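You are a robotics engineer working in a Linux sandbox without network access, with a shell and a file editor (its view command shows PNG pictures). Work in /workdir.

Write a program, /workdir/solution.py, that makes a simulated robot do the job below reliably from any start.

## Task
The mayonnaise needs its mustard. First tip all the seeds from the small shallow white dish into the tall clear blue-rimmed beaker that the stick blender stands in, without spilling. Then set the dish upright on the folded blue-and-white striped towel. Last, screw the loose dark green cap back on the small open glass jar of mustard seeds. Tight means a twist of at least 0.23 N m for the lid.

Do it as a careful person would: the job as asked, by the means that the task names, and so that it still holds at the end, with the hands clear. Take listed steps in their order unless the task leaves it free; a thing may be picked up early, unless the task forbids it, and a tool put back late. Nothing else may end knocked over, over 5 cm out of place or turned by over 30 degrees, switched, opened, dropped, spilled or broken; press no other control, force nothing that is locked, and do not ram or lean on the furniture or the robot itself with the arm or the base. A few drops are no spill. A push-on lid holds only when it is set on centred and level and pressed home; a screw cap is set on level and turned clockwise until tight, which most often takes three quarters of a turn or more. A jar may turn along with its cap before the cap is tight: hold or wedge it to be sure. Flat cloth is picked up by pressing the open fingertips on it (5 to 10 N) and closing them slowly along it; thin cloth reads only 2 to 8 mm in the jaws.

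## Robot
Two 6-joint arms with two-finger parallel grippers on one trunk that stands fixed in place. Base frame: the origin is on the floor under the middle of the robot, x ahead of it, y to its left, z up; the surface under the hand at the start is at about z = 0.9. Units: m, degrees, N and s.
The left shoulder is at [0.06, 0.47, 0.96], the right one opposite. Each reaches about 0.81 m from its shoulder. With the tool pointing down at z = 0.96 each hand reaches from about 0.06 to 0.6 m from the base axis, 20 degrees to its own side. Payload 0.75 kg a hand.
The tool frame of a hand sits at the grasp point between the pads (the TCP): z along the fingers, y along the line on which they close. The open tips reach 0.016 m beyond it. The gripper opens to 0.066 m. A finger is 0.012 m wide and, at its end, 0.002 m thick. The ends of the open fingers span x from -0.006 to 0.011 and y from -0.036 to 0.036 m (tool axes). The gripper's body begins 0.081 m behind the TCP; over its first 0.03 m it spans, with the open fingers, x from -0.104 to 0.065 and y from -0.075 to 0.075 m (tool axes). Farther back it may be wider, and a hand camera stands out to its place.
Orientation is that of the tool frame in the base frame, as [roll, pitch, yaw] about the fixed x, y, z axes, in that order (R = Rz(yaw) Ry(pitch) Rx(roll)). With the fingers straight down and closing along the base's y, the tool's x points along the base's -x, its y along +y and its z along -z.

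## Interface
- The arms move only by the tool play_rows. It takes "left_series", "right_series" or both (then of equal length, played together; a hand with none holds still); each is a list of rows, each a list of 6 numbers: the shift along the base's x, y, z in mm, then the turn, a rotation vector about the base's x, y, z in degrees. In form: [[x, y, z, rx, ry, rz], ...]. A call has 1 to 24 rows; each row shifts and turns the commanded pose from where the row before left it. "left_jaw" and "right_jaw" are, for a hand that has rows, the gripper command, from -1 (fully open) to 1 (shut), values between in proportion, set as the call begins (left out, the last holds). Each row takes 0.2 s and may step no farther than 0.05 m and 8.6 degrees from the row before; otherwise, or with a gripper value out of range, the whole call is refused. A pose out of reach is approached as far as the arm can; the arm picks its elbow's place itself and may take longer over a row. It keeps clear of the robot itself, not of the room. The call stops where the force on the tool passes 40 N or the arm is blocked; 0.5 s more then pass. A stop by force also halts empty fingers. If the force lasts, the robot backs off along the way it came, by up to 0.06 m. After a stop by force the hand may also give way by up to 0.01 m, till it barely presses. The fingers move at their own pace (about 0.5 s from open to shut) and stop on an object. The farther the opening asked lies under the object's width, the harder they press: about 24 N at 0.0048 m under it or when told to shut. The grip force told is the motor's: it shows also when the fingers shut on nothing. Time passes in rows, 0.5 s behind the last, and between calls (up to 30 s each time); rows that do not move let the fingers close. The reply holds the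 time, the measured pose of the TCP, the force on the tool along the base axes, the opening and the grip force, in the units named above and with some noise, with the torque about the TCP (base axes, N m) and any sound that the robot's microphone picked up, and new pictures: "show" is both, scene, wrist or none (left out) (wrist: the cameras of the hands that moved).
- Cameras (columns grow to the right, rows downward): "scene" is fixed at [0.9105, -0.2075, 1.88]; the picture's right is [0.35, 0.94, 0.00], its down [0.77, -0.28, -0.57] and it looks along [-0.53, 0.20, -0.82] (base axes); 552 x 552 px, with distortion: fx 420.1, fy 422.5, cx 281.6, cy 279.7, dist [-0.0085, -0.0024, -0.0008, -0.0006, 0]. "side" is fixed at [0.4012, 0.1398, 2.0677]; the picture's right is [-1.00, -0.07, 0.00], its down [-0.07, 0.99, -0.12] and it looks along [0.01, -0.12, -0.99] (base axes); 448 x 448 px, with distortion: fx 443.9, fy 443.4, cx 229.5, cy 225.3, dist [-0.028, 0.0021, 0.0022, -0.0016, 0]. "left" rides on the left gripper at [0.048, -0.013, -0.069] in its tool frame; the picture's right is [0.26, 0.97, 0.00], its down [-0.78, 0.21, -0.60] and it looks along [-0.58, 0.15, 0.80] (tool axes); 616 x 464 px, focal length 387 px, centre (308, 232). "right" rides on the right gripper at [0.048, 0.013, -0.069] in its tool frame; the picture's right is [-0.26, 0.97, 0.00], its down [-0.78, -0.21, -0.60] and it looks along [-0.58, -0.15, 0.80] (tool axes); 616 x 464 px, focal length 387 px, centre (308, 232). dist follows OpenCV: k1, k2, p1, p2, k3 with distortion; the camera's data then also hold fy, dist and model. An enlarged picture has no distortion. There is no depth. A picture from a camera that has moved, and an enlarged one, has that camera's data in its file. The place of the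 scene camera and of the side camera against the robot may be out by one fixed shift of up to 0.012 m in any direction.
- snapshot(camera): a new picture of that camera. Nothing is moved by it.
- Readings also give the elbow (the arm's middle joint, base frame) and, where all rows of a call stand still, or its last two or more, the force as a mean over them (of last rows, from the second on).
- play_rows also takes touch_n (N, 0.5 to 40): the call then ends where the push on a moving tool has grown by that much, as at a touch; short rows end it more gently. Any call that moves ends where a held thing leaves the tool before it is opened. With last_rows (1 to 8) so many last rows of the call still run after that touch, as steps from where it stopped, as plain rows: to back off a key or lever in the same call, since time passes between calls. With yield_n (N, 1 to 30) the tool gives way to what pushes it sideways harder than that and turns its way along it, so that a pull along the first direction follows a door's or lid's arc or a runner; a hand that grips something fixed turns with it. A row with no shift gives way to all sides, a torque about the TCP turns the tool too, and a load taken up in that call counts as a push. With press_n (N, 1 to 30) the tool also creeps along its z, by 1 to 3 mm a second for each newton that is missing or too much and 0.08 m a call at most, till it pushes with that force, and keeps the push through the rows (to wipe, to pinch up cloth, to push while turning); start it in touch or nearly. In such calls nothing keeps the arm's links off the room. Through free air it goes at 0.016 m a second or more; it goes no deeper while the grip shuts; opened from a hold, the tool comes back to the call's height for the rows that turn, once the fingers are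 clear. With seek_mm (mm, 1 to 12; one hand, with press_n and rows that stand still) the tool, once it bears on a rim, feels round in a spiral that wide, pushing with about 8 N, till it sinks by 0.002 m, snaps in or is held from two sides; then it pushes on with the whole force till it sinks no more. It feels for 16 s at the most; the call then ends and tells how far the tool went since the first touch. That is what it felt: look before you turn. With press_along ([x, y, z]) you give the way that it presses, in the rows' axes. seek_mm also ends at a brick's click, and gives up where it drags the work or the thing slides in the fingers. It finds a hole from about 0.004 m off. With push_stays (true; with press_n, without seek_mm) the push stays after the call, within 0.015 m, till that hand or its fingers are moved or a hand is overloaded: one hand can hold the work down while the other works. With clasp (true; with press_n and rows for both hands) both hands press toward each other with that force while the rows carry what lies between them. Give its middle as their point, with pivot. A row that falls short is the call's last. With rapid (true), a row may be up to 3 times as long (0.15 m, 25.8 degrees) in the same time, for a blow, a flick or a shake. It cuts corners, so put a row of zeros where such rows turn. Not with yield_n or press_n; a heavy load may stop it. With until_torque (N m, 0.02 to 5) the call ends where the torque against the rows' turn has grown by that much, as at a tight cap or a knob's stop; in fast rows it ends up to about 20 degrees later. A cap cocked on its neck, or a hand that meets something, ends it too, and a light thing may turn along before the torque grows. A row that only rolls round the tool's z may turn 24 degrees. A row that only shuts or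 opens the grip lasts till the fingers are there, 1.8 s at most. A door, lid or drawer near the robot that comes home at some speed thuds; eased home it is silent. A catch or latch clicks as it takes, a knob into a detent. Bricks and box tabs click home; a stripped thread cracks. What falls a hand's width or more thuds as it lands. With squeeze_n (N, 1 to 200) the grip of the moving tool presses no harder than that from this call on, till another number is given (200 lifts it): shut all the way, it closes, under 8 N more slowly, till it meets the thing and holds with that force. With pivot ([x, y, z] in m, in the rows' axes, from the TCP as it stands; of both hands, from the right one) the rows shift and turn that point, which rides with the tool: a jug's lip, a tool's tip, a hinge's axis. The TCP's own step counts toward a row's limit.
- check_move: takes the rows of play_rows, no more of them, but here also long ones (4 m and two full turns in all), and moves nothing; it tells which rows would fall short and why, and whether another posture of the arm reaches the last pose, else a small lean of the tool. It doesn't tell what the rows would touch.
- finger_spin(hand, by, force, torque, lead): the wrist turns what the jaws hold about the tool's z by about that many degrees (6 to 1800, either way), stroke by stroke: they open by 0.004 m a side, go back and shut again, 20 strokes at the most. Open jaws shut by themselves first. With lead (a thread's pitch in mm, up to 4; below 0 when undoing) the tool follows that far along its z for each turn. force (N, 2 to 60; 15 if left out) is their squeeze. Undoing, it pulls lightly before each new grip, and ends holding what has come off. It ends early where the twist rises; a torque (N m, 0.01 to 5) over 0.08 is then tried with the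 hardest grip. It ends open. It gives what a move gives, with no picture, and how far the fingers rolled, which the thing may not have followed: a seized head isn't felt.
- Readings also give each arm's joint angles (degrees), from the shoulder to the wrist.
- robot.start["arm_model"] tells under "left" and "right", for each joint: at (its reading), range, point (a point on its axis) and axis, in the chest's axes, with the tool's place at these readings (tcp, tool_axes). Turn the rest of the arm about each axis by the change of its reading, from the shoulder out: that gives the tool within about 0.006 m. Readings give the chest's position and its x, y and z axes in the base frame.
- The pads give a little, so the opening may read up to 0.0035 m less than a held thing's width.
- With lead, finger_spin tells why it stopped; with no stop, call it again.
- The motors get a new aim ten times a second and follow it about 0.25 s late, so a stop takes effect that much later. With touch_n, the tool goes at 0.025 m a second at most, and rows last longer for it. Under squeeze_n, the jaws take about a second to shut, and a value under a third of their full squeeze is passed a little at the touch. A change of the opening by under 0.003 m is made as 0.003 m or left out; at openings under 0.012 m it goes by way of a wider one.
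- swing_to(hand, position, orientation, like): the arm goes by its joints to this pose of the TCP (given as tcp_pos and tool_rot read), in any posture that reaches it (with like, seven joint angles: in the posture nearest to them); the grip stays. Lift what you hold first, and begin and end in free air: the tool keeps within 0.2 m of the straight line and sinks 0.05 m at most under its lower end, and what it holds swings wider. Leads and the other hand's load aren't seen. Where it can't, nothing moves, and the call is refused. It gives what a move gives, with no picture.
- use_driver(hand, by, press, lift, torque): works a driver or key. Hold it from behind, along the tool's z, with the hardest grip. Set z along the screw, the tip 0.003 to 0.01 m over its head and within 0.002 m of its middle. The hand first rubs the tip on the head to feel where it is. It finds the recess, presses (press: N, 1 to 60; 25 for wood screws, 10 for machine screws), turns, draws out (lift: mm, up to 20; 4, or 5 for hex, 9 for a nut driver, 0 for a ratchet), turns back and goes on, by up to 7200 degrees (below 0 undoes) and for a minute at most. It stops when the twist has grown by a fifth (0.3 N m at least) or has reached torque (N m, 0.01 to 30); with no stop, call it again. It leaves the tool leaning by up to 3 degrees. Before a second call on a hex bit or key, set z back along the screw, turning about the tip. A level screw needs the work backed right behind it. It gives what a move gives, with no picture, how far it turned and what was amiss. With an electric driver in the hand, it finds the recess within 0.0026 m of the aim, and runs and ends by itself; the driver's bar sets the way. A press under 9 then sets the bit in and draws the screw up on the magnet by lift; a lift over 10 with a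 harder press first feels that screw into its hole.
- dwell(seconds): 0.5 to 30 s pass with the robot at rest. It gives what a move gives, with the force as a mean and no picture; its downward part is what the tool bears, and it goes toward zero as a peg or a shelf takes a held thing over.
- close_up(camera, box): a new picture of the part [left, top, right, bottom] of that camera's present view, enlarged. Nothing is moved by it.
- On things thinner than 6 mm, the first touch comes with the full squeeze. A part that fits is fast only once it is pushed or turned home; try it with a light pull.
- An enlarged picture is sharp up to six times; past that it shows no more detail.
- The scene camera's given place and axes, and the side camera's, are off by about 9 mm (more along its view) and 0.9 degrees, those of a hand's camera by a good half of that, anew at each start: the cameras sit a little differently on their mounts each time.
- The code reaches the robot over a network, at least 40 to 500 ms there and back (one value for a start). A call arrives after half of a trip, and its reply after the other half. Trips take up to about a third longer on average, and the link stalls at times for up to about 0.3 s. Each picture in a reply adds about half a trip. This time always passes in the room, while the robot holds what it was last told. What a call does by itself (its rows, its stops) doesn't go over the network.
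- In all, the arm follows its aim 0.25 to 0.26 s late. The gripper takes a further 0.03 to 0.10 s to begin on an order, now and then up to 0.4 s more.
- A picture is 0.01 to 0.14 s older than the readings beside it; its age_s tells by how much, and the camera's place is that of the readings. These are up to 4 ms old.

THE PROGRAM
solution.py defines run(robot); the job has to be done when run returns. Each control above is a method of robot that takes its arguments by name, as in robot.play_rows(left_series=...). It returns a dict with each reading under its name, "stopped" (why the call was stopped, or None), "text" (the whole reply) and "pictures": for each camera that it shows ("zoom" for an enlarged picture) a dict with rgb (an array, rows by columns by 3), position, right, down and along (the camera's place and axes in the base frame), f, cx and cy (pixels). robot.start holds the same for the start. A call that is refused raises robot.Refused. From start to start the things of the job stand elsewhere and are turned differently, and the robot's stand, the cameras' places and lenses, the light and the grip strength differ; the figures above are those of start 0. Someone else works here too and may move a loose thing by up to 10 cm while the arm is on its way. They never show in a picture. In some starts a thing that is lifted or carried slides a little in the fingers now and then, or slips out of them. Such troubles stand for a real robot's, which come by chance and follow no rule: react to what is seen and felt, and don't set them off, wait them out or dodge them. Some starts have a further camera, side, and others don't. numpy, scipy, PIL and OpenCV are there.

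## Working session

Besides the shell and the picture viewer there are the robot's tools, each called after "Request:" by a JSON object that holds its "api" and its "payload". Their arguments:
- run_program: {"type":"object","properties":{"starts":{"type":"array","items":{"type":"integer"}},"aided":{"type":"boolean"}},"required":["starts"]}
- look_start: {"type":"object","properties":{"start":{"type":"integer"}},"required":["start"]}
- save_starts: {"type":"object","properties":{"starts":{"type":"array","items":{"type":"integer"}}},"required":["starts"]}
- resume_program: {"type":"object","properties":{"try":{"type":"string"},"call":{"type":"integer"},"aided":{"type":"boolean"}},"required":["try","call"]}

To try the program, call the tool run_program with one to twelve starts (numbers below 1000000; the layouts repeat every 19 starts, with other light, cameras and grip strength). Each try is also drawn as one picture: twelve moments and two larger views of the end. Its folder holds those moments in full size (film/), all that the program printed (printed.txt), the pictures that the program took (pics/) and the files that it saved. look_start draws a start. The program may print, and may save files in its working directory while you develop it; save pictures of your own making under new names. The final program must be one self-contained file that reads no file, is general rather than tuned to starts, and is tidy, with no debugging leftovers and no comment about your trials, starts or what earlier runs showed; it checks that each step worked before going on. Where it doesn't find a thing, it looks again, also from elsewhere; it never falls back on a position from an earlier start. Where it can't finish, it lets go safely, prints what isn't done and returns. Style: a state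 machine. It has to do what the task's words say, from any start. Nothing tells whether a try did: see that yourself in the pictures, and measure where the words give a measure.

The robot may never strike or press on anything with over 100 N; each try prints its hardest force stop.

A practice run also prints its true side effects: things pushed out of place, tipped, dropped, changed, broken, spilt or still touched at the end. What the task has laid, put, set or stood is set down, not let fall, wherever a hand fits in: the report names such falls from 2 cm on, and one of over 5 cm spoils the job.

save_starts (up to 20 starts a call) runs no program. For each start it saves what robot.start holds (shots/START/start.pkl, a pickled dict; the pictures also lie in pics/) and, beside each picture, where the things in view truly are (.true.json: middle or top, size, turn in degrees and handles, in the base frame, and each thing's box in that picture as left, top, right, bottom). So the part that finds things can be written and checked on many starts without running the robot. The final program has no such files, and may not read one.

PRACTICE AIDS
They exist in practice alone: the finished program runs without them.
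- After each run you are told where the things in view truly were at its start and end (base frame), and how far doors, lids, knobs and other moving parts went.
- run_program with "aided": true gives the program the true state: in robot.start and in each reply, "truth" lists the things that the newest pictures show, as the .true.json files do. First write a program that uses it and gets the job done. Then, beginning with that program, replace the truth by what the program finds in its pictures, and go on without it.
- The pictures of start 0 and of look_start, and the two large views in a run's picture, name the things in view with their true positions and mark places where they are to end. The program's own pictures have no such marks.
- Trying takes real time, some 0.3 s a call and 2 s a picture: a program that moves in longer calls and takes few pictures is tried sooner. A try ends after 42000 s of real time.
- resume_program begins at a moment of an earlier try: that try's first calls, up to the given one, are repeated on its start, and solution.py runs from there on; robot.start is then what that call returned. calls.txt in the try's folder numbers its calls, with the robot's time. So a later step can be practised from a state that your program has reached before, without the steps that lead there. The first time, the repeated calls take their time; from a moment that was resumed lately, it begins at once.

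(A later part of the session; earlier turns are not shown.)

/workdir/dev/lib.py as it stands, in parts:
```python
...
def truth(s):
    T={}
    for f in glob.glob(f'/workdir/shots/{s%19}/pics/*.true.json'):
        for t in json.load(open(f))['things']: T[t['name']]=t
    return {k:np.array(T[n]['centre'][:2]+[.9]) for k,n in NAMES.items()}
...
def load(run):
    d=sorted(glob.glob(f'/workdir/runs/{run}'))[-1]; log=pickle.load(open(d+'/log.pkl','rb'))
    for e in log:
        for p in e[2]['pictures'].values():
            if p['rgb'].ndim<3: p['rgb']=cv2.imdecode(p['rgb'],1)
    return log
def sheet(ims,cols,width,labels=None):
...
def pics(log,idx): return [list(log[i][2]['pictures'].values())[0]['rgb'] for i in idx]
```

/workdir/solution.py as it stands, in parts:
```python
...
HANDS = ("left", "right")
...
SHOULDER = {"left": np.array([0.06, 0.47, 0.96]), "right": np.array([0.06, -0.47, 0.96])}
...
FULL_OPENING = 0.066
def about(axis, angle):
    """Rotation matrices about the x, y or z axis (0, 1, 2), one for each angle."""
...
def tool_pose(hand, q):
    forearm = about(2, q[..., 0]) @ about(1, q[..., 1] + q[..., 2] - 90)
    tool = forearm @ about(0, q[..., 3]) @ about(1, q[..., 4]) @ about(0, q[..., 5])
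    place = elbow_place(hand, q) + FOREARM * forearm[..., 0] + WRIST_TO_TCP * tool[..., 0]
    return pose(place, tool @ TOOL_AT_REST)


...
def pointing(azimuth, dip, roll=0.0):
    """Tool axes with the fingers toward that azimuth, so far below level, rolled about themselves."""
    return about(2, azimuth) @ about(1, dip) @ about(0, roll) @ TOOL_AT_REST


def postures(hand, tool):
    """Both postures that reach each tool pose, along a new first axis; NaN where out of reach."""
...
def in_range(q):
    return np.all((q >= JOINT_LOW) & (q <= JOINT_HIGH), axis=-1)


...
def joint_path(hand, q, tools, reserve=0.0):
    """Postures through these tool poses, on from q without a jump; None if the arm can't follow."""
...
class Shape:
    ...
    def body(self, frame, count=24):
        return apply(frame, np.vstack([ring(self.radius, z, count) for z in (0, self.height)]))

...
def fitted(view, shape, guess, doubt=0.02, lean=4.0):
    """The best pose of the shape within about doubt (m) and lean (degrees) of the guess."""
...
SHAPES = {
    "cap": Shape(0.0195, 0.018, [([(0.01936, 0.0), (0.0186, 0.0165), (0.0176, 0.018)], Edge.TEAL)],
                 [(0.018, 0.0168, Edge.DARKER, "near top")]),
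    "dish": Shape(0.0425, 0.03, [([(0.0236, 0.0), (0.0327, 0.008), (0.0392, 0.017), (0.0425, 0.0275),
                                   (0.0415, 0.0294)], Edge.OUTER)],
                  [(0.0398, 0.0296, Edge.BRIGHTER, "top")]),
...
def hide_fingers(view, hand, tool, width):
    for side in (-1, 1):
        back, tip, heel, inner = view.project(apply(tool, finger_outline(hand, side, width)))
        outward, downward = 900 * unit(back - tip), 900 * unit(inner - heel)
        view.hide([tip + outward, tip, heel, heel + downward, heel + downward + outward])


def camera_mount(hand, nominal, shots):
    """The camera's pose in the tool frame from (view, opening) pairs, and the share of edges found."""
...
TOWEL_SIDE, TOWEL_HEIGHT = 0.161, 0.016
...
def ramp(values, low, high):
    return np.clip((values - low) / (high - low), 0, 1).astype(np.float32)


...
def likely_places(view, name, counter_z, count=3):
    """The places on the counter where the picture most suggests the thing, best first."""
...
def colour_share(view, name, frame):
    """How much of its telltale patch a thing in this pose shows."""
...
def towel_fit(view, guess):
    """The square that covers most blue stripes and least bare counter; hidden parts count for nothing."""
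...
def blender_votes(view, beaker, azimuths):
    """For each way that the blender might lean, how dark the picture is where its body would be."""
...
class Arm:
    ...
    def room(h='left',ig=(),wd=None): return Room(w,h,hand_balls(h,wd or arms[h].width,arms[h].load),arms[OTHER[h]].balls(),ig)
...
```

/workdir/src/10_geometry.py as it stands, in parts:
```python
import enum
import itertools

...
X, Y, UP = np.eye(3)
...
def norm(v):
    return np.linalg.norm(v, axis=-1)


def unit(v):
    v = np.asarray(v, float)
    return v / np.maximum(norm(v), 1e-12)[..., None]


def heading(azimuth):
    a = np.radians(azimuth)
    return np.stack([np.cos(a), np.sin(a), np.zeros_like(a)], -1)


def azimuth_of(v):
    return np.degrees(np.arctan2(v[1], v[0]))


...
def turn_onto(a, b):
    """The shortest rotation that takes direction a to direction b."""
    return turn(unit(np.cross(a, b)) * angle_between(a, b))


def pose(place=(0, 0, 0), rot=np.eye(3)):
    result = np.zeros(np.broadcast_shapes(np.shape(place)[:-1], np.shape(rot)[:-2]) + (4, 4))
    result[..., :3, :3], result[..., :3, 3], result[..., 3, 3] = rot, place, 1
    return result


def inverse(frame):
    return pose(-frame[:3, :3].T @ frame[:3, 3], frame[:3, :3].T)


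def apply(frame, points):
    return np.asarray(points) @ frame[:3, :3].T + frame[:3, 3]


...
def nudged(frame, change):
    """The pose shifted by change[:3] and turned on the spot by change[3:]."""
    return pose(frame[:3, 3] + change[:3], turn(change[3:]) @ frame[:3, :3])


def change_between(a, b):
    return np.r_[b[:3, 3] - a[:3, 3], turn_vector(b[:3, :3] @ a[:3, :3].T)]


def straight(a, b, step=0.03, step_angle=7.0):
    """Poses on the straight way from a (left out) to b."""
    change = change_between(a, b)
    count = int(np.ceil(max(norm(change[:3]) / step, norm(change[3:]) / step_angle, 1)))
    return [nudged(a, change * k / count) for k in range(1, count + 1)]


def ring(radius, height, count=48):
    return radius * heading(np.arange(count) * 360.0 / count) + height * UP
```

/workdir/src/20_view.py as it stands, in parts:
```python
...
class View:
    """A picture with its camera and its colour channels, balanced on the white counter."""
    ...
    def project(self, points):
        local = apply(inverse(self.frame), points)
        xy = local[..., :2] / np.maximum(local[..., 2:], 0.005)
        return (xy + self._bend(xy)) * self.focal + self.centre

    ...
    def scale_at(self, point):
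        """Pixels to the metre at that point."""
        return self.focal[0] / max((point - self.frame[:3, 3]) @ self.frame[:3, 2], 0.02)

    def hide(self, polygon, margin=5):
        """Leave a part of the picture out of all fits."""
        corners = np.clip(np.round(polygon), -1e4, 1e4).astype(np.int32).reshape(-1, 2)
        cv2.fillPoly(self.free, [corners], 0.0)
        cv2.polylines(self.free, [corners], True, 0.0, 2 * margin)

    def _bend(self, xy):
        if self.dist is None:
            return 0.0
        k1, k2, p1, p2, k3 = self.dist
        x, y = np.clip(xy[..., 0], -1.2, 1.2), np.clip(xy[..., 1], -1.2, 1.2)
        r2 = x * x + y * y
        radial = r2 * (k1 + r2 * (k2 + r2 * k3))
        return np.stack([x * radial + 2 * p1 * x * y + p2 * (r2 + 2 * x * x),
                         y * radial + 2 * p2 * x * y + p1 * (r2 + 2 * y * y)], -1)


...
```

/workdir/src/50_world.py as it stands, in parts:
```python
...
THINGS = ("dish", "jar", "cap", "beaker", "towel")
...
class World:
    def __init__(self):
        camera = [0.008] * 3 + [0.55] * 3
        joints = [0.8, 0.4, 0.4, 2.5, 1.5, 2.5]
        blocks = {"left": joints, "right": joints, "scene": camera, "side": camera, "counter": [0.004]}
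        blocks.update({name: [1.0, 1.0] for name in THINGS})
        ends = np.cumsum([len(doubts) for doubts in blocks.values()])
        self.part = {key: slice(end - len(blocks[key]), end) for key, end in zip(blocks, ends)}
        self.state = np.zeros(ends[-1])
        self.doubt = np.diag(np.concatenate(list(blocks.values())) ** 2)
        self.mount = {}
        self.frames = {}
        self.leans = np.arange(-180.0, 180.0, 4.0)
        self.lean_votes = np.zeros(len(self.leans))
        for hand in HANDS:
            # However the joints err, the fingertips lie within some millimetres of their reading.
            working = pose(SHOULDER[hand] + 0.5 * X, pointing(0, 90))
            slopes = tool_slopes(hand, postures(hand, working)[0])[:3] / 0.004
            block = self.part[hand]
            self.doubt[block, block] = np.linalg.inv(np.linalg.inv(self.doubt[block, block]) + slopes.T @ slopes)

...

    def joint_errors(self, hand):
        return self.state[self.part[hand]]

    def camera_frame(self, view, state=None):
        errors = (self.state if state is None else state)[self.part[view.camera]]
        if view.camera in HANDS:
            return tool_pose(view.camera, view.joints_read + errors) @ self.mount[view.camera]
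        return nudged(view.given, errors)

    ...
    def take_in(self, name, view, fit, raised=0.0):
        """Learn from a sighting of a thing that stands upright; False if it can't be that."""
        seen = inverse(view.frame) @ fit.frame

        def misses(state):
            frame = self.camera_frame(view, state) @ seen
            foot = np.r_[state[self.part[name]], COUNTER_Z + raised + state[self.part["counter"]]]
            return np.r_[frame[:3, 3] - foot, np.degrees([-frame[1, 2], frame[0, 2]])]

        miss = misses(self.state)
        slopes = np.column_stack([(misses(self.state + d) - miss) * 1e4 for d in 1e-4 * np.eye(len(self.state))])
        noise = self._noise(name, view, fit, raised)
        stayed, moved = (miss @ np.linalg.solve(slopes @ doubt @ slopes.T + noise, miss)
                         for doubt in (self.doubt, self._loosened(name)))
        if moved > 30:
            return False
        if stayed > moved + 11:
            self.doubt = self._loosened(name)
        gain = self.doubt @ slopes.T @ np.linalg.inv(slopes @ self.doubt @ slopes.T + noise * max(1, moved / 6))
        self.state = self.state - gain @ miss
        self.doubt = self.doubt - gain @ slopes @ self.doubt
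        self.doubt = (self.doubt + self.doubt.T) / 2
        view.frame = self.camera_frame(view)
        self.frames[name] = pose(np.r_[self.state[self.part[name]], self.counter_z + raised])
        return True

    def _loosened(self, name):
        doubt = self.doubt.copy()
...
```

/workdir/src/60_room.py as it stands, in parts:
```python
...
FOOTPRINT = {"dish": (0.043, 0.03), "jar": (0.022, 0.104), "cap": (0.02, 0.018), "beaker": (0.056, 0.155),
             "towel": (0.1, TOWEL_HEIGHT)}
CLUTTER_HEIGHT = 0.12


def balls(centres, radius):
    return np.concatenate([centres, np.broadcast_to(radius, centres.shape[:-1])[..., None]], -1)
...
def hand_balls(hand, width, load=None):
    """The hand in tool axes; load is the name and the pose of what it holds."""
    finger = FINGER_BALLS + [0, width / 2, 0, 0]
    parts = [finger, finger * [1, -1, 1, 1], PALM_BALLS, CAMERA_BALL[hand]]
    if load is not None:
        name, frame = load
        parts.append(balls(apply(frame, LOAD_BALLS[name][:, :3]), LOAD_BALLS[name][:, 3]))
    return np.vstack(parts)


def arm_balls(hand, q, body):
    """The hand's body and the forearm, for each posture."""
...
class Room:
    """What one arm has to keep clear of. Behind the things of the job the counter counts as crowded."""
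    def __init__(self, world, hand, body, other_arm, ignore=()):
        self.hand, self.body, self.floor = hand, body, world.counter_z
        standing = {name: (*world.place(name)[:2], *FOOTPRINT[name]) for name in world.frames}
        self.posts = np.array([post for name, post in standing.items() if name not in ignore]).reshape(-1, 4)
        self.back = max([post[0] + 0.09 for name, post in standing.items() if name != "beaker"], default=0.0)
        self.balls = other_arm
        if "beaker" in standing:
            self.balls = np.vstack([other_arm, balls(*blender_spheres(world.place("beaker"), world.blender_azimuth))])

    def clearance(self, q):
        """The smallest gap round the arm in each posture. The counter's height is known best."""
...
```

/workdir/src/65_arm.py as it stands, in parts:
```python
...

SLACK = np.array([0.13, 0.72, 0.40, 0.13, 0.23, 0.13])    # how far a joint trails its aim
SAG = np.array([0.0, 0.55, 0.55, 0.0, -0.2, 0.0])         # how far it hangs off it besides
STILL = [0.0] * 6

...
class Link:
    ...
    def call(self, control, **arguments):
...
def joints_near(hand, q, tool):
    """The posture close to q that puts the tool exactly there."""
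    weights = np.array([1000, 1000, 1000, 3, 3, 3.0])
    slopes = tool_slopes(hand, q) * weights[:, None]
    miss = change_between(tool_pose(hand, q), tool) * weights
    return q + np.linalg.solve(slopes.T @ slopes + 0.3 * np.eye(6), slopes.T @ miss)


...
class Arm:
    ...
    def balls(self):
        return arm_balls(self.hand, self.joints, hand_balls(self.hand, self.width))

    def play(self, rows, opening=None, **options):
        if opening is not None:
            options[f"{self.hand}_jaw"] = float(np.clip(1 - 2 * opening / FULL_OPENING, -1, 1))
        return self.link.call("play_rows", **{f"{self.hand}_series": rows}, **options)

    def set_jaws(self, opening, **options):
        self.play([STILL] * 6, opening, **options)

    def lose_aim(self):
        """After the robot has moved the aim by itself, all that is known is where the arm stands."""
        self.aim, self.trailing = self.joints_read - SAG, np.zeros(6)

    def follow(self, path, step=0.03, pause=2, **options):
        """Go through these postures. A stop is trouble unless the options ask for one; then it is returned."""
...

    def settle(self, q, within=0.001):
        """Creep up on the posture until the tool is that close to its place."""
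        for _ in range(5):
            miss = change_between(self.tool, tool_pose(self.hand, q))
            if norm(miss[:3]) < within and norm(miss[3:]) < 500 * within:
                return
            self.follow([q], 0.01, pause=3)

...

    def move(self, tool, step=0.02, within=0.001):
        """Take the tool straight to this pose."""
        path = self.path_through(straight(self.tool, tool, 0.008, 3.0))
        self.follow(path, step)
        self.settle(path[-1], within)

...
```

View /workdir/dev/m.png

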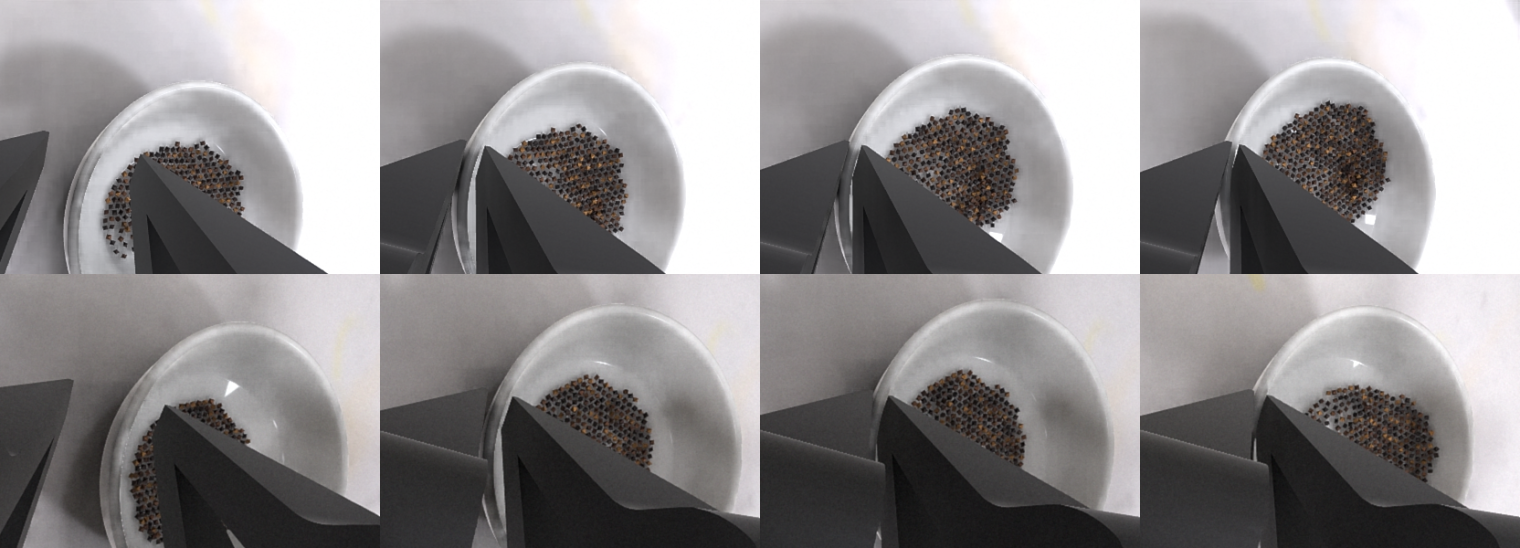

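```bash
cd /workdir
python - <<'E'
import re
p='src/65_arm.py'; s=open(p).read()
s=s.replace("[0.13, 0.72, 0.40, 0.13, 0.23, 0.13]","[0.12, 0.82, 0.30, 0.10, 0.13, 0.08]")
s=s.replace("""SAG = np.array([0.0, 0.55, 0.55, 0.0, -0.2, 0.0])         # how far it hangs off it besides
""","")
s=s.replace('''        """After the robot has moved the aim by itself, all that is known is where the arm stands."""
        self.aim, self.trailing = self.joints_read - SAG, np.zeros(6)''','''        """After the robot has moved the aim by itself, all that is known is where the arm stands."""
        self.aim, self.trailing = self.joints_read, np.zeros(6)''')
s=s.replace('''    def settle(self, q, within=0.001):
        """Creep up on the posture until the tool is that close to its place."""
        for _ in range(5):''','''    def settle(self, q, within, tries=6):
        """Creep up on the posture until the tool is that close to its place."""
        for _ in range(tries):''')
s=s.replace("self.follow([q], 0.01, pause=3)","self.follow([np.where(np.abs(q - self.joints) > JITTER, q, self.joints)], 0.01, pause=3)")
s=s.replace("STILL = [0.0] * 6","JITTER = np.array([0.07, 0.09, 0.12, 0.2, 0.15, 0.25])    # errors too small to be corrected\nSTILL = [0.0] * 6")
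s=s.replace("def move(self, tool, step=0.02, within=0.001):","def move(self, tool, step=0.02, within=0.004, tries=6):").replace("self.settle(path[-1], within)","self.settle(path[-1], within, tries)")
s=s.replace("hand_balls(self.hand, self.width))","hand_balls(self.hand, self.width, self.load))")
open(p,'w').write(s)
p='src/60_room.py'; s=open(p).read()
s=s.replace('''        self.back = max([post[0] + 0.09 for name, post in standing.items() if name != "beaker"], default=0.0)
''','').replace("self.hand, self.body, self.floor = hand, body, world.counter_z","self.hand, self.body, self.floor, self.back = hand, body, world.counter_z, world.free_depth")
open(p,'w').write(s)
p='src/50_world.py'; s=open(p).read()
s=s.replace("        self.frames = {}\n","        self.frames = {}\n        self.free_depth = 0.0\n")
s=s.replace("self.counter_z + raised])\n        return True","self.counter_z + raised])\n        if name != \"beaker\":\n            self.free_depth = max(self.free_depth, self.place(name)[0] + 0.09)\n        return True")
open(p,'w').write(s)
p='src/20_view.py'; s=open(p).read()
s=s.replace('''    def _bend(self, xy):''','''    def hide_balls(self, body):
        for ball in body[apply(inverse(self.frame), body[:, :3])[:, 2] > 0.04]:
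            radius = ball[3] * self.scale_at(ball[:3])
            self.hide(self.project(ball[:3]) + ring(radius, 0, 12)[:, :2])

    def _bend(self, xy):''')
open(p,'w').write(s)
E
cat > src/70_eyes.py <<'E'
# --------------------------------------------------------------------------------------
# Looking
# --------------------------------------------------------------------------------------

LEAST_COLOUR = {"dish": 0.3, "jar": 0.25, "cap": 0.5, "beaker": 0.15, "towel": 0.0}


class Eyes:
    def __init__(self, link, world, arms):
        self.link, self.world, self.arms = link, world, arms
        views = {camera: View(picture, camera) for camera, picture in link.readings["pictures"].items()}
        self.fixed = {camera: views[camera] for camera in ("scene", "side") if camera in views}
        self.nominal = {hand: inverse(arms[hand].tool_read) @ views[hand].given for hand in HANDS}
        self.dish_is_empty = False

    def calibrate(self, arm):
        shots = []
        for opening in (0.05, FULL_OPENING):
            arm.set_jaws(opening, show="wrist")
            shots.append((View(self.link.readings["pictures"][arm.hand]), arm.width))
        mount, share = camera_mount(arm.hand, self.nominal[arm.hand], shots)
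        self.world.mount[arm.hand] = mount
        return share

    def view(self, camera, box=None):
        """A new picture, with the camera where it truly is and the robot masked out."""
        if box is None:
            view = View(self.link.call("snapshot", camera=camera)["pictures"][camera], camera)
        else:
            view = View(self.link.call("close_up", camera=camera, box=box)["pictures"]["zoom"], camera)
        if camera in HANDS:
            tool_read = view.given @ inverse(self.nominal[camera])
            view.joints_read = joints_near(camera, self.arms[camera].joints_read, tool_read)
        view.frame = self.world.camera_frame(view)
        for hand, arm in self.arms.items():
            if hand == camera:
                hide_fingers(view, hand, self.tool_of(view), arm.width)
            else:
                view.hide_balls(arm.balls())
        return view

    def tool_of(self, view):
        return view.frame @ inverse(self.world.mount[view.camera])

    def enlarged(self, camera, point, radius):
        """The part of a fixed camera's view round that point; None if it lies outside."""
        whole = self.fixed[camera]
        whole.frame = self.world.camera_frame(whole)
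        middle = whole.project(point)
        if np.any(middle < 5) or np.any(middle > whole.size - 5):
            return None
        half = int(np.clip(radius * whole.scale_at(point), whole.size[0] / 12, whole.size[1] / 3))
        middle = np.clip(middle.astype(int), half, whole.size - half)
        return self.view(camera, np.r_[middle - half, middle + half].tolist())

    def sighted(self, name, view, guess, doubt):
        """Whether the view shows the thing standing near the guess. The world learns from it."""
        raised = self.world.support(guess) if name == "dish" else 0.0
        if name == "towel":
            fit = towel_fit(view, guess)
        else:
            fit = fitted(view, SHAPES[name], pose([*guess[:2], self.world.counter_z + raised]), doubt)
        coloured = (name == "dish" and self.dish_is_empty) or colour_share(view, name, fit.frame) >= LEAST_COLOUR[name]
        if not (coloured and fit.match > 0.6 and fit.shown > 0.4 and self.world.take_in(name, view, fit, raised)):
            return False
        if name == "beaker":
            self.world.lean_votes += blender_votes(view, self.world.place(name), self.world.leans)
        return True

    def guesses(self, name, view):
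        """Where to look for the thing: where it was last, then where its colours show."""
        places = likely_places(view, name, self.world.counter_z, 5)
        if name not in self.world.frames:
            return places
        last = self.world.place(name)
        return [last] + [place for place in places if 0.015 < norm(place - last) < 0.2]

    def spot(self, name, cameras=1):
        """Look for the thing with the fixed cameras, until so many of them have seen it."""
        seen = 0
        for camera in self.fixed:
            whole = self.view(camera)
            for guess in self.guesses(name, whole)[:1 if seen else None]:
                radius, height = FOOTPRINT[name]
                view = whole if name == "towel" else self.enlarged(camera, guess + 0.7 * height * UP, 0.06 + radius)
                if view is not None and self.sighted(name, view, guess, 0.035):
                    seen += 1
                    break
            if seen == cameras:
                break
        return seen > 0

    def glance(self, arm, name, doubt=0.025):
        """Look for the thing with the hand's camera, from where the hand is."""
        view = self.view(arm.hand)
        if arm.load is not None and arm.load.name != name:
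            outline = view.project(SHAPES[arm.load.name].body(self.tool_of(view) @ arm.load.frame))
            view.hide(cv2.convexHull(outline.astype(np.float32)))
        return any(self.sighted(name, view, guess, doubt) for guess in self.guesses(name, view))

    def load_seen(self, arm, view=None):
        """Find anew how the held thing sits in the fingers; False if it doesn't show there."""
        view = view or self.view(arm.hand)
        tool = self.tool_of(view)
        for doubt, lean in ((0.005, 4.0), (0.012, 12.0)):
            fit = fitted(view, SHAPES[arm.load.name], tool @ arm.load.frame, doubt, lean)
            if fit.match > 0.7 and fit.shown > 0.25:
                arm.load = Load(arm.load.name, inverse(tool) @ fit.frame)
                return True
        return False


E
cat > src/75_plans.py <<'E'
# --------------------------------------------------------------------------------------
# Plans: choices of posture, weighed by strain, nearness to things and the way there
# --------------------------------------------------------------------------------------

ALL_ROUND = np.arange(-180.0, 180.0, 10.0)
FINGERTIP = np.array([0.004, 0.0, 0.015])
WALL_SLOPE, PINCH_DEPTH, PINCH_OPENING = 74.0, 0.012, 0.024
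POUR_TILTS = np.linspace(0.0, 116.0, 9)


def ranked(cost, count):
    """The indices of the lowest finite costs."""
    order = np.argsort(cost, axis=None)[:count]
    return [np.unravel_index(i, cost.shape) for i in order if np.isfinite(cost.flat[i])]


def detour(q, start):
    return np.nan_to_num(np.abs(q - start)).sum(-1) / 400


def lookout(room, mount, point, start, distance=0.2):
    """A posture that shows the point from above, between the fingers; None if there is none."""
    sight = unit(FINGERTIP + 0.005 * UP - mount[:3, 3])
    swing, dip, roll = np.meshgrid([-25.0, 0, 25], np.arange(30.0, 95, 10), np.arange(-150.0, 151, 30))
    rot = pointing(azimuth_of(point - SHOULDER[room.hand]) + swing, dip, roll)
    q = postures(room.hand, pose(point - rot @ (mount[:3, 3] + distance * sight), rot))[0]
    cost = room.cost(q, 0.02) + detour(q, start) + np.abs(np.degrees(np.arcsin(-rot[..., 2, :] @ sight)) - 58) / 20
    return next((q[i] for i in ranked(cost, 1)), None)


def rim_grip(side, lean):
    """The tool's pose in the dish's frame for a pinch on the rim, with the hand's camera on the upper side."""
    down = about(1, WALL_SLOPE) @ X
    y = side * np.cross(down, Y)
    z = np.cos(np.radians(lean)) * down + side * np.sin(np.radians(lean)) * Y
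    rot = np.column_stack([np.cross(y, z), y, z])
    return pose([-0.0408, side * lean / 8000, 0.03] + PINCH_DEPTH * down - rot @ FINGERTIP, rot)


RIM_GRIPS = [(rim_grip(side, lean), dislike) for side, lean, dislike in
             ((1, 35, 0.0), (-1, 35, 0.5), (1, 15, 1.0), (-1, 15, 1.5))]


def pinch_depth(in_hand):
    """How far below the rim the fingertips hold the dish."""
    return SHAPES["dish"].height - apply(inverse(in_hand), FINGERTIP)[2]


def pouring(world, lip, azimuth, tilt, rise):
    """Poses of the dish, tilted toward the azimuth, with that point of its rim over the beaker's free side."""
    rot = about(2, azimuth) @ about(1, tilt) @ about(2, -lip)
    belly = np.array([(-0.018, 0, -0.03), (-0.009, 0, -0.022), (-0.002, 0, -0.013), (0.001, 0, -0.002)])
    hang = -(about(1, tilt)[..., 2, :] @ belly.T).min(-1)
    aim = world.place("beaker") - 0.017 * heading(world.blender_azimuth) - 0.008 * heading(azimuth)
    aim = aim + (SHAPES["beaker"].height + rise + hang)[..., None] * UP
    return pose(aim - (rot @ (0.0415 * heading(lip) + 0.03 * UP)[..., None])[..., 0], rot)


def ways_to_pour(world, room, in_hand):
    """Joint paths from level to tipped out, each with its cost, best first."""
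    lip, azimuth, rise, tilt = np.meshgrid(np.arange(-110.0, 111, 10), ALL_ROUND, [0.018, 0.03], POUR_TILTS,
                                           indexing="ij")
    q = postures(room.hand, pouring(world, lip, azimuth, tilt, rise) @ inverse(in_hand))[0]
    q[~(in_range(q).all(-1) & (np.abs(np.diff(q, axis=-2)).max((-1, -2)) < 40))] = np.nan
    cost = (room.cost(q) + 50 * rise + ramp(np.abs(lip), 70, 110)).max(-1)
    ways = []
    for i in ranked(cost, 12):
        fine = np.linspace(0, POUR_TILTS[-1], 30)
        dishes = pouring(world, lip[i][0], azimuth[i][0], fine, rise[i][0])
        ways.append((cost[i], postures(room.hand, dishes @ inverse(in_hand))[0]))
    return ways


def level_carry(room, in_hand, start, goal):
    """A joint path between two postures on which the held thing stays upright; None if there is none."""
    first, last = tool_pose(room.hand, np.array([start, goal])) @ in_hand
    first = pose(first[:3, 3], turn_onto(first[:3, 2], UP) @ first[:3, :3])
    height = max(first[2, 3], last[2, 3]) + 0.01
    for inward, early in itertools.product((0.0, 0.04, 0.1), (0.0, 0.5)):
        over = nudged(first, np.r_[inward * unit(SHOULDER[room.hand] - first[:3, 3]),
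                                   early * change_between(first, last)[3:]])
        over[2, 3] = height
        frames = straight(first, over, 0.012, 4.0) + straight(over, last, 0.012, 4.0)
        path = joint_path(room.hand, start, frames @ inverse(in_hand))
        if path is not None and np.abs(path[-1] - goal).max() < 1:
            gaps = room.clearance(path)
            if gaps.min() > min(gaps[0] - 0.001, 0.01):
                return path
    return None


def ways_to_pinch(room, place, grip, start):
    """Postures that pinch the dish standing there with this grip, each with its cost, best first."""
    heights = np.array([0.0, 0.02, 0.05])[:, None] * UP
    q = postures(room.hand, pose(place + heights, about(2, ALL_ROUND)[:, None]) @ grip)[0]
    q[np.abs(np.diff(q, axis=1)).max((1, 2)) > 40] = np.nan
    cost = room.cost(q).max(-1) + 0.3 * detour(q[:, 0], start)
    return [(cost[i], q[i][0]) for i in ranked(cost, 10)]


def way_to_set_down(room, places, in_hand, start):
    """The posture a little over the first of these places that the held thing can be stood on, and the place."""
    heights = np.array([0.012, 0.04])[:, None] * UP
    for place in places:
        q = postures(room.hand, pose(place + heights, about(2, ALL_ROUND)[:, None]) @ inverse(in_hand))[0]
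        q[(np.abs(q[:, 1] - q[:, 0]).max(1) > 40) | (q[..., 2].min(1) < 38)] = np.nan
        for i in ranked(room.cost(q).max(-1) + detour(q[:, 1], start), 1):
            return q[i][1], place
    return None, None


E
python - <<'E'
p='/workdir/src/60_room.py'; s=open(p).read()
s=s.replace('''CLUTTER_HEIGHT = 0.12
''','''CLUTTER_HEIGHT = 0.12

Load = collections.namedtuple("Load", "name frame")    # a held thing and its pose in the tool frame
''').replace('''    """The hand in tool axes; load is the name and the pose of what it holds."""''','''    """The hand with what it holds, in tool axes."""''')
open(p,'w').write(s)
p='/workdir/src/10_geometry.py'; s=open(p).read(); s=s.replace("import enum\n","import collections\nimport enum\n"); open(p,'w').write(s)
p='/workdir/src/50_world.py'; s=open(p).read()
s=s.replace('''    def joint_errors(self''','''    def support(self, place):
        """How far above the counter a thing stands at that place."""
        on_towel = "towel" in self.frames and norm((place - self.place("towel"))[:2]) < TOWEL_SIDE / 2
        return TOWEL_HEIGHT * on_towel

    def joint_errors(self''')
open(p,'w').write(s)
E
cat > dev/t29.py <<'E'
exec(open('/workdir/dev/lib.py').read())
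import time,warnings
warnings.simplefilter('error')
REST=np.array([0,-19.2,90.8,0,108.8,0])
def mkworld(s,rng=None):
    w=World(); T=truth(s)
    if rng is not None:
        n=rng.choice(['dish','dish','jar','cap','towel'])
        while 1:
            p=T[n]+rng.uniform(.04,.1)*heading(rng.uniform(0,360))
            if p[0]>.26+FOOTPRINT[n][0] and all(norm(p-v)>FOOTPRINT[n][0]+FOOTPRINT[k][0]+.02 for k,v in T.items() if k!=n): break
        T[n]=p
    for k,v in T.items(): w.frames[k]=pose(v)
    w.lean_votes[np.abs(w.leans-20)<3]=1; w.free_depth=max(v[0] for k,v in T.items() if k!='beaker')+.09
    return w
oth=arm_balls('right',REST,hand_balls('right',.066))
def plan(w):
    opts=[]
    for k,(G,dis) in enumerate(RIM_GRIPS):
        held=Room(w,'left',hand_balls('left',.005,Load('dish',inverse(G))),oth[-1:],('dish',))
        pours=ways_to_pour(w,held,inverse(G)); picks=ways_to_pinch(Room(w,'left',hand_balls('left',.024),oth[-1:],('dish',)),w.place('dish'),G,REST)
        opts+=[(dis+a+b,k,a,b,q,p,held) for a,q in picks for b,p in pours]
    opts.sort(key=lambda o:o[0])
    for n,(c,k,a,b,q,p,held) in enumerate(opts):
        if level_carry(held,inverse(RIM_GRIPS[k][0]),q,p[0]) is not None:
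            t=w.place('towel')+.017*UP; room=Room(w,'left',held.body,oth[-1:],('dish','towel'))
            qq,pl=way_to_set_down(room,[t+d*unit((SHOULDER['left']-t)*[1,1,0]) for d in np.arange(0,.15,.01)],inverse(RIM_GRIPS[k][0]),p[0])
            return f'n{n} grip {k} pick {a:.1f} pour {b:.1f} {q[2:].round()} {p[0][2:].round()} {p[-1][2:].round()} towel off {norm(pl-t) if pl is not None else 9:.2f}'
if __name__=='__main__':
  for s in range(19):
    t=time.time(); print(s,plan(mkworld(s)),round(time.time()-t,1))
  rng=np.random.default_rng(0); 
  for s in range(60):
    w=mkworld(s,rng)
    if plan(w) is None: print('FAIL',s,{k:w.place(k)[:2] for k in THINGS})
E
python dev/t29.py | sed 's/  */ /g'
```

```text
0 n0 grip 1 pick 0.9 pour 2.1 [ 85. -42. 60. -65.] [ 54. 3. 64. -158.] [ 64. -112. 81. -154.] towel off 0.06 0.1
1 n0 grip 1 pick 0.9 pour 2.1 [ 99. -44. 48. -71.] [ 54. 3. 64. -158.] [ 64. -112. 81. -154.] towel off 0.02 0.1
2 n0 grip 1 pick 0.9 pour 2.1 [ 92. -43. 59. -62.] [ 64. -1. 60. -152.] [ 65. -111. 86. -156.] towel off 0.00 0.1
3 n0 grip 1 pick 0.9 pour 2.1 [ 86. -42. 60. -65.] [ 64. -1. 60. -152.] [ 65. -111. 86. -156.] towel off 0.00 0.1
4 n0 grip 1 pick 1.0 pour 2.1 [ 91. -34. 37. -97.] [ 54. 3. 64. -158.] [ 64. -112. 81. -154.] towel off 0.08 0.1
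5 n0 grip 1 pick 0.9 pour 2.1 [ 84. -42. 63. -62.] [ 64. -1. 60. -152.] [ 65. -111. 86. -156.] towel off 0.02 0.1
6 n6 grip 0 pick 0.9 pour 3.1 [66. 36. 89. 41.] [ 55. 30. 77. 102.] [ 44. -86. 98. 100.] towel off 0.03 0.2
7 n0 grip 1 pick 0.9 pour 2.1 [ 91. -43. 55. -67.] [ 54. 3. 64. -158.] [ 64. -112. 81. -154.] towel off 0.02 0.1
8 n0 grip 1 pick 0.9 pour 2.1 [ 80. -41. 61. -67.] [ 54. 3. 64. -158.] [ 64. -112. 81. -154.] towel off 0.00 0.1
9 n0 grip 1 pick 0.9 pour 2.1 [ 91. -43. 57. -64.] [ 64. -1. 60. -152.] [ 65. -111. 86. -156.] towel off 0.00 0.1
10 n0 grip 1 pick 0.9 pour 2.1 [ 88. -42. 59. -65.] [ 54. 3. 64. -158.] [ 64. -112. 81. -154.] towel off 0.01 0.1
11 n0 grip 1 pick 0.9 pour 2.1 [ 86. -42. 60. -64.] [ 64. -1. 60. -152.] [ 65. -111. 86. -156.] towel off 0.04 0.1
12 n0 grip 1 pick 0.9 pour 2.1 [ 86. -42. 60. -65.] [ 54. 3. 64. -158.] [ 64. -112. 81. -154.] towel off 0.01 0.1
13 n0 grip 1 pick 1.0 pour 2.1 [104. -39. 34. -91.] [ 54. 3. 64. -158.] [ 64. -112. 81. -154.] towel off 0.06 0.1
14 n0 grip 1 pick 0.9 pour 2.1 [ 79. -41. 62. -67.] [ 54. 3. 64. -158.] [ 64. -112. 81. -154.] towel off 0.06 0.1
15 n0 grip 1 pick 1.1 pour 2.1 [100. -44. 59. -56.] [ 64. -1. 60. -152.] [ 65. -111. 86. -156.] towel off 0.00 0.1
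16 n0 grip 1 pick 0.9 pour 2.1 [ 76. -40. 62. -69.] [ 54. 3. 64. -158.] [ 64. -112. 81. -154.] towel off 0.00 0.1
17 n0 grip 1 pick 0.9 pour 2.1 [106. -45. 57. -55.] [ 64. -1. 60. -152.] [ 65. -111. 86. -156.] towel off 0.00 0.1
18 n2 grip 1 pick 1.9 pour 2.1 [ 91. -43. 58. -63.] [ 64. -1. 60. -152.] [ 65. -111. 86. -156.] towel off 0.00 0.1Exception ignored in: <_io.FileIO name='/workdir/shots/0/pics/000_side.true.json' mode='rb' closefd=True>
Traceback (most recent call last):
  File "<string>", line 10, in truth
ResourceWarning: unclosed file <_io.TextIOWrapper name='/workdir/shots/0/pics/000_side.true.json' mode='r' encoding='UTF-8'>
Exception ignored in: <_io.FileIO name='/workdir/shots/0/pics/000_scene.true.json' mode='rb' closefd=True>
Traceback (most recent call last):
  File "<string>", line 10, in truth
ResourceWarning: unclosed file <_io.TextIOWrapper name='/workdir/shots/0/pics/000_scene.true.json' mode='r' encoding='UTF-8'>
Exception ignored in: <_io.FileIO name='/workdir/shots/0/pics/000_right.true.json' mode='rb' closefd=True>
Traceback (most recent call last):
  File "<string>", line 10, in truth
ResourceWarning: unclosed file <_io.TextIOWrapper name='/workdir/shots/0/pics/000_right.true.json' mode='r' encoding='UTF-8'>
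Exception ignored in: <_io.FileIO name='/workdir/shots/0/pics/000_left.true.json' mode='rb' closefd=True>
Traceback (most recent call last):
  File "<string>", line 10, in truth
ResourceWarning: unclosed file <_io.TextIOWrapper name='/workdir/shots/0/pics/000_left.true.json' mode='r' encoding='UTF-8'>
Exception ignored in: <_io.FileIO name='/workdir/shots/1/pics/000_side.true.json' mode='rb' closefd=True>
Traceback (most recent call last):
  File "<string>", line 10, in truth
ResourceWarning: unclosed file <_io.TextIOWrapper name='/workdir/shots/1/pics/000_side.true.json' mode='r' encoding='UTF-8'>
Exception ignored in: <_io.FileIO name='/workdir/shots/1/pics/000_scene.true.json' mode='rb' closefd=True>
Traceback (most recent call last):
  File "<string>", line 10, in truth
ResourceWarning: unclosed file <_io.TextIOWrapper name='/workdir/shots/1/pics/000_scene.true.json' mode='r' encoding='UTF-8'>
Exception ignored in: <_io.FileIO name='/workdir/shots/1/pics/000_right.true.json' mode='rb' closefd=True>
Traceback (most recent call last):
  File "<string>", line 10, in truth
ResourceWarning: unclosed file <_io.TextIOWrapper name='/workdir/shots/1/pics/000_right.true.json' mode='r' encoding='UTF-8'>
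Exception ignored in: <_io.FileIO name='/workdir/shots/1/pics/000_left.true.json' mode='rb' closefd=True>
Traceback (most recent call last):
  File "<string>", line 10, in truth
ResourceWarning: unclosed file <_io.TextIOWrapper name='/workdir/shots/1/pics/000_left.true.json' mode='r' encoding='UTF-8'>
Exception ignored in: <_io.FileIO name='/workdir/shots/2/pics/000_side.true.json' mode='rb' closefd=True>
Traceback (most recent call last):
  File "<string>", line 10, in truth
ResourceWarning: unclosed file <_io.TextIOWrapper name='/workdir/shots/2/pics/000_side.true.json' mode='r' encoding='UTF-8'>
Exception ignored in: <_io.FileIO name='/workdir/shots/2/pics/000_scene.true.json' mode='rb' closefd=True>
Traceback (most recent call last):
  File "<string>", line 10, in truth
ResourceWarning: unclosed file <_io.TextIOWrapper name='/workdir/shots/2/pics/000_scene.true.json' mode='r' encoding='UTF-8'>
Exception ignored in: <_io.FileIO name='/workdir/shots/2/pics/000_right.true.json' mode='rb' closefd=True>
Traceback (most recent call last):
  File "<string>", line 10, in truth
ResourceWarning: unclosed file <_io.TextIOWrapper name='/workdir/shots/2/pics/000_right.true.json' mode='r' encoding='UTF-8'>
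Exception ignored in: <_io.FileIO name='/workdir/shots/2/pics/000_left.true.json' mode='rb' closefd=True>
Traceback (most recent call last):
  File "<string>", line 10, in truth
ResourceWarning: unclosed file <_io.TextIOWrapper name='/workdir/shots/2/pics/000_left.true.json' mode='r' encoding='UTF-8'>
Exception ignored in: <_io.FileIO name='/workdir/shots/3/pics/000_side.true.json' mode='rb' closefd=True>
Traceback (most recent call last):
  File "<string>", line 10, in truth
ResourceWarning: unclosed file <_io.TextIOWrapper name='/workdir/shots/3/pics/000_side.true.json' mode='r' encoding='UTF-8'>
Exception ignored in: <_io.FileIO name='/workdir/shots/3/pics/000_scene.true.json' mode='rb' closefd=True>
Traceback (most recent call last):
  File "<string>", line 10, in truth
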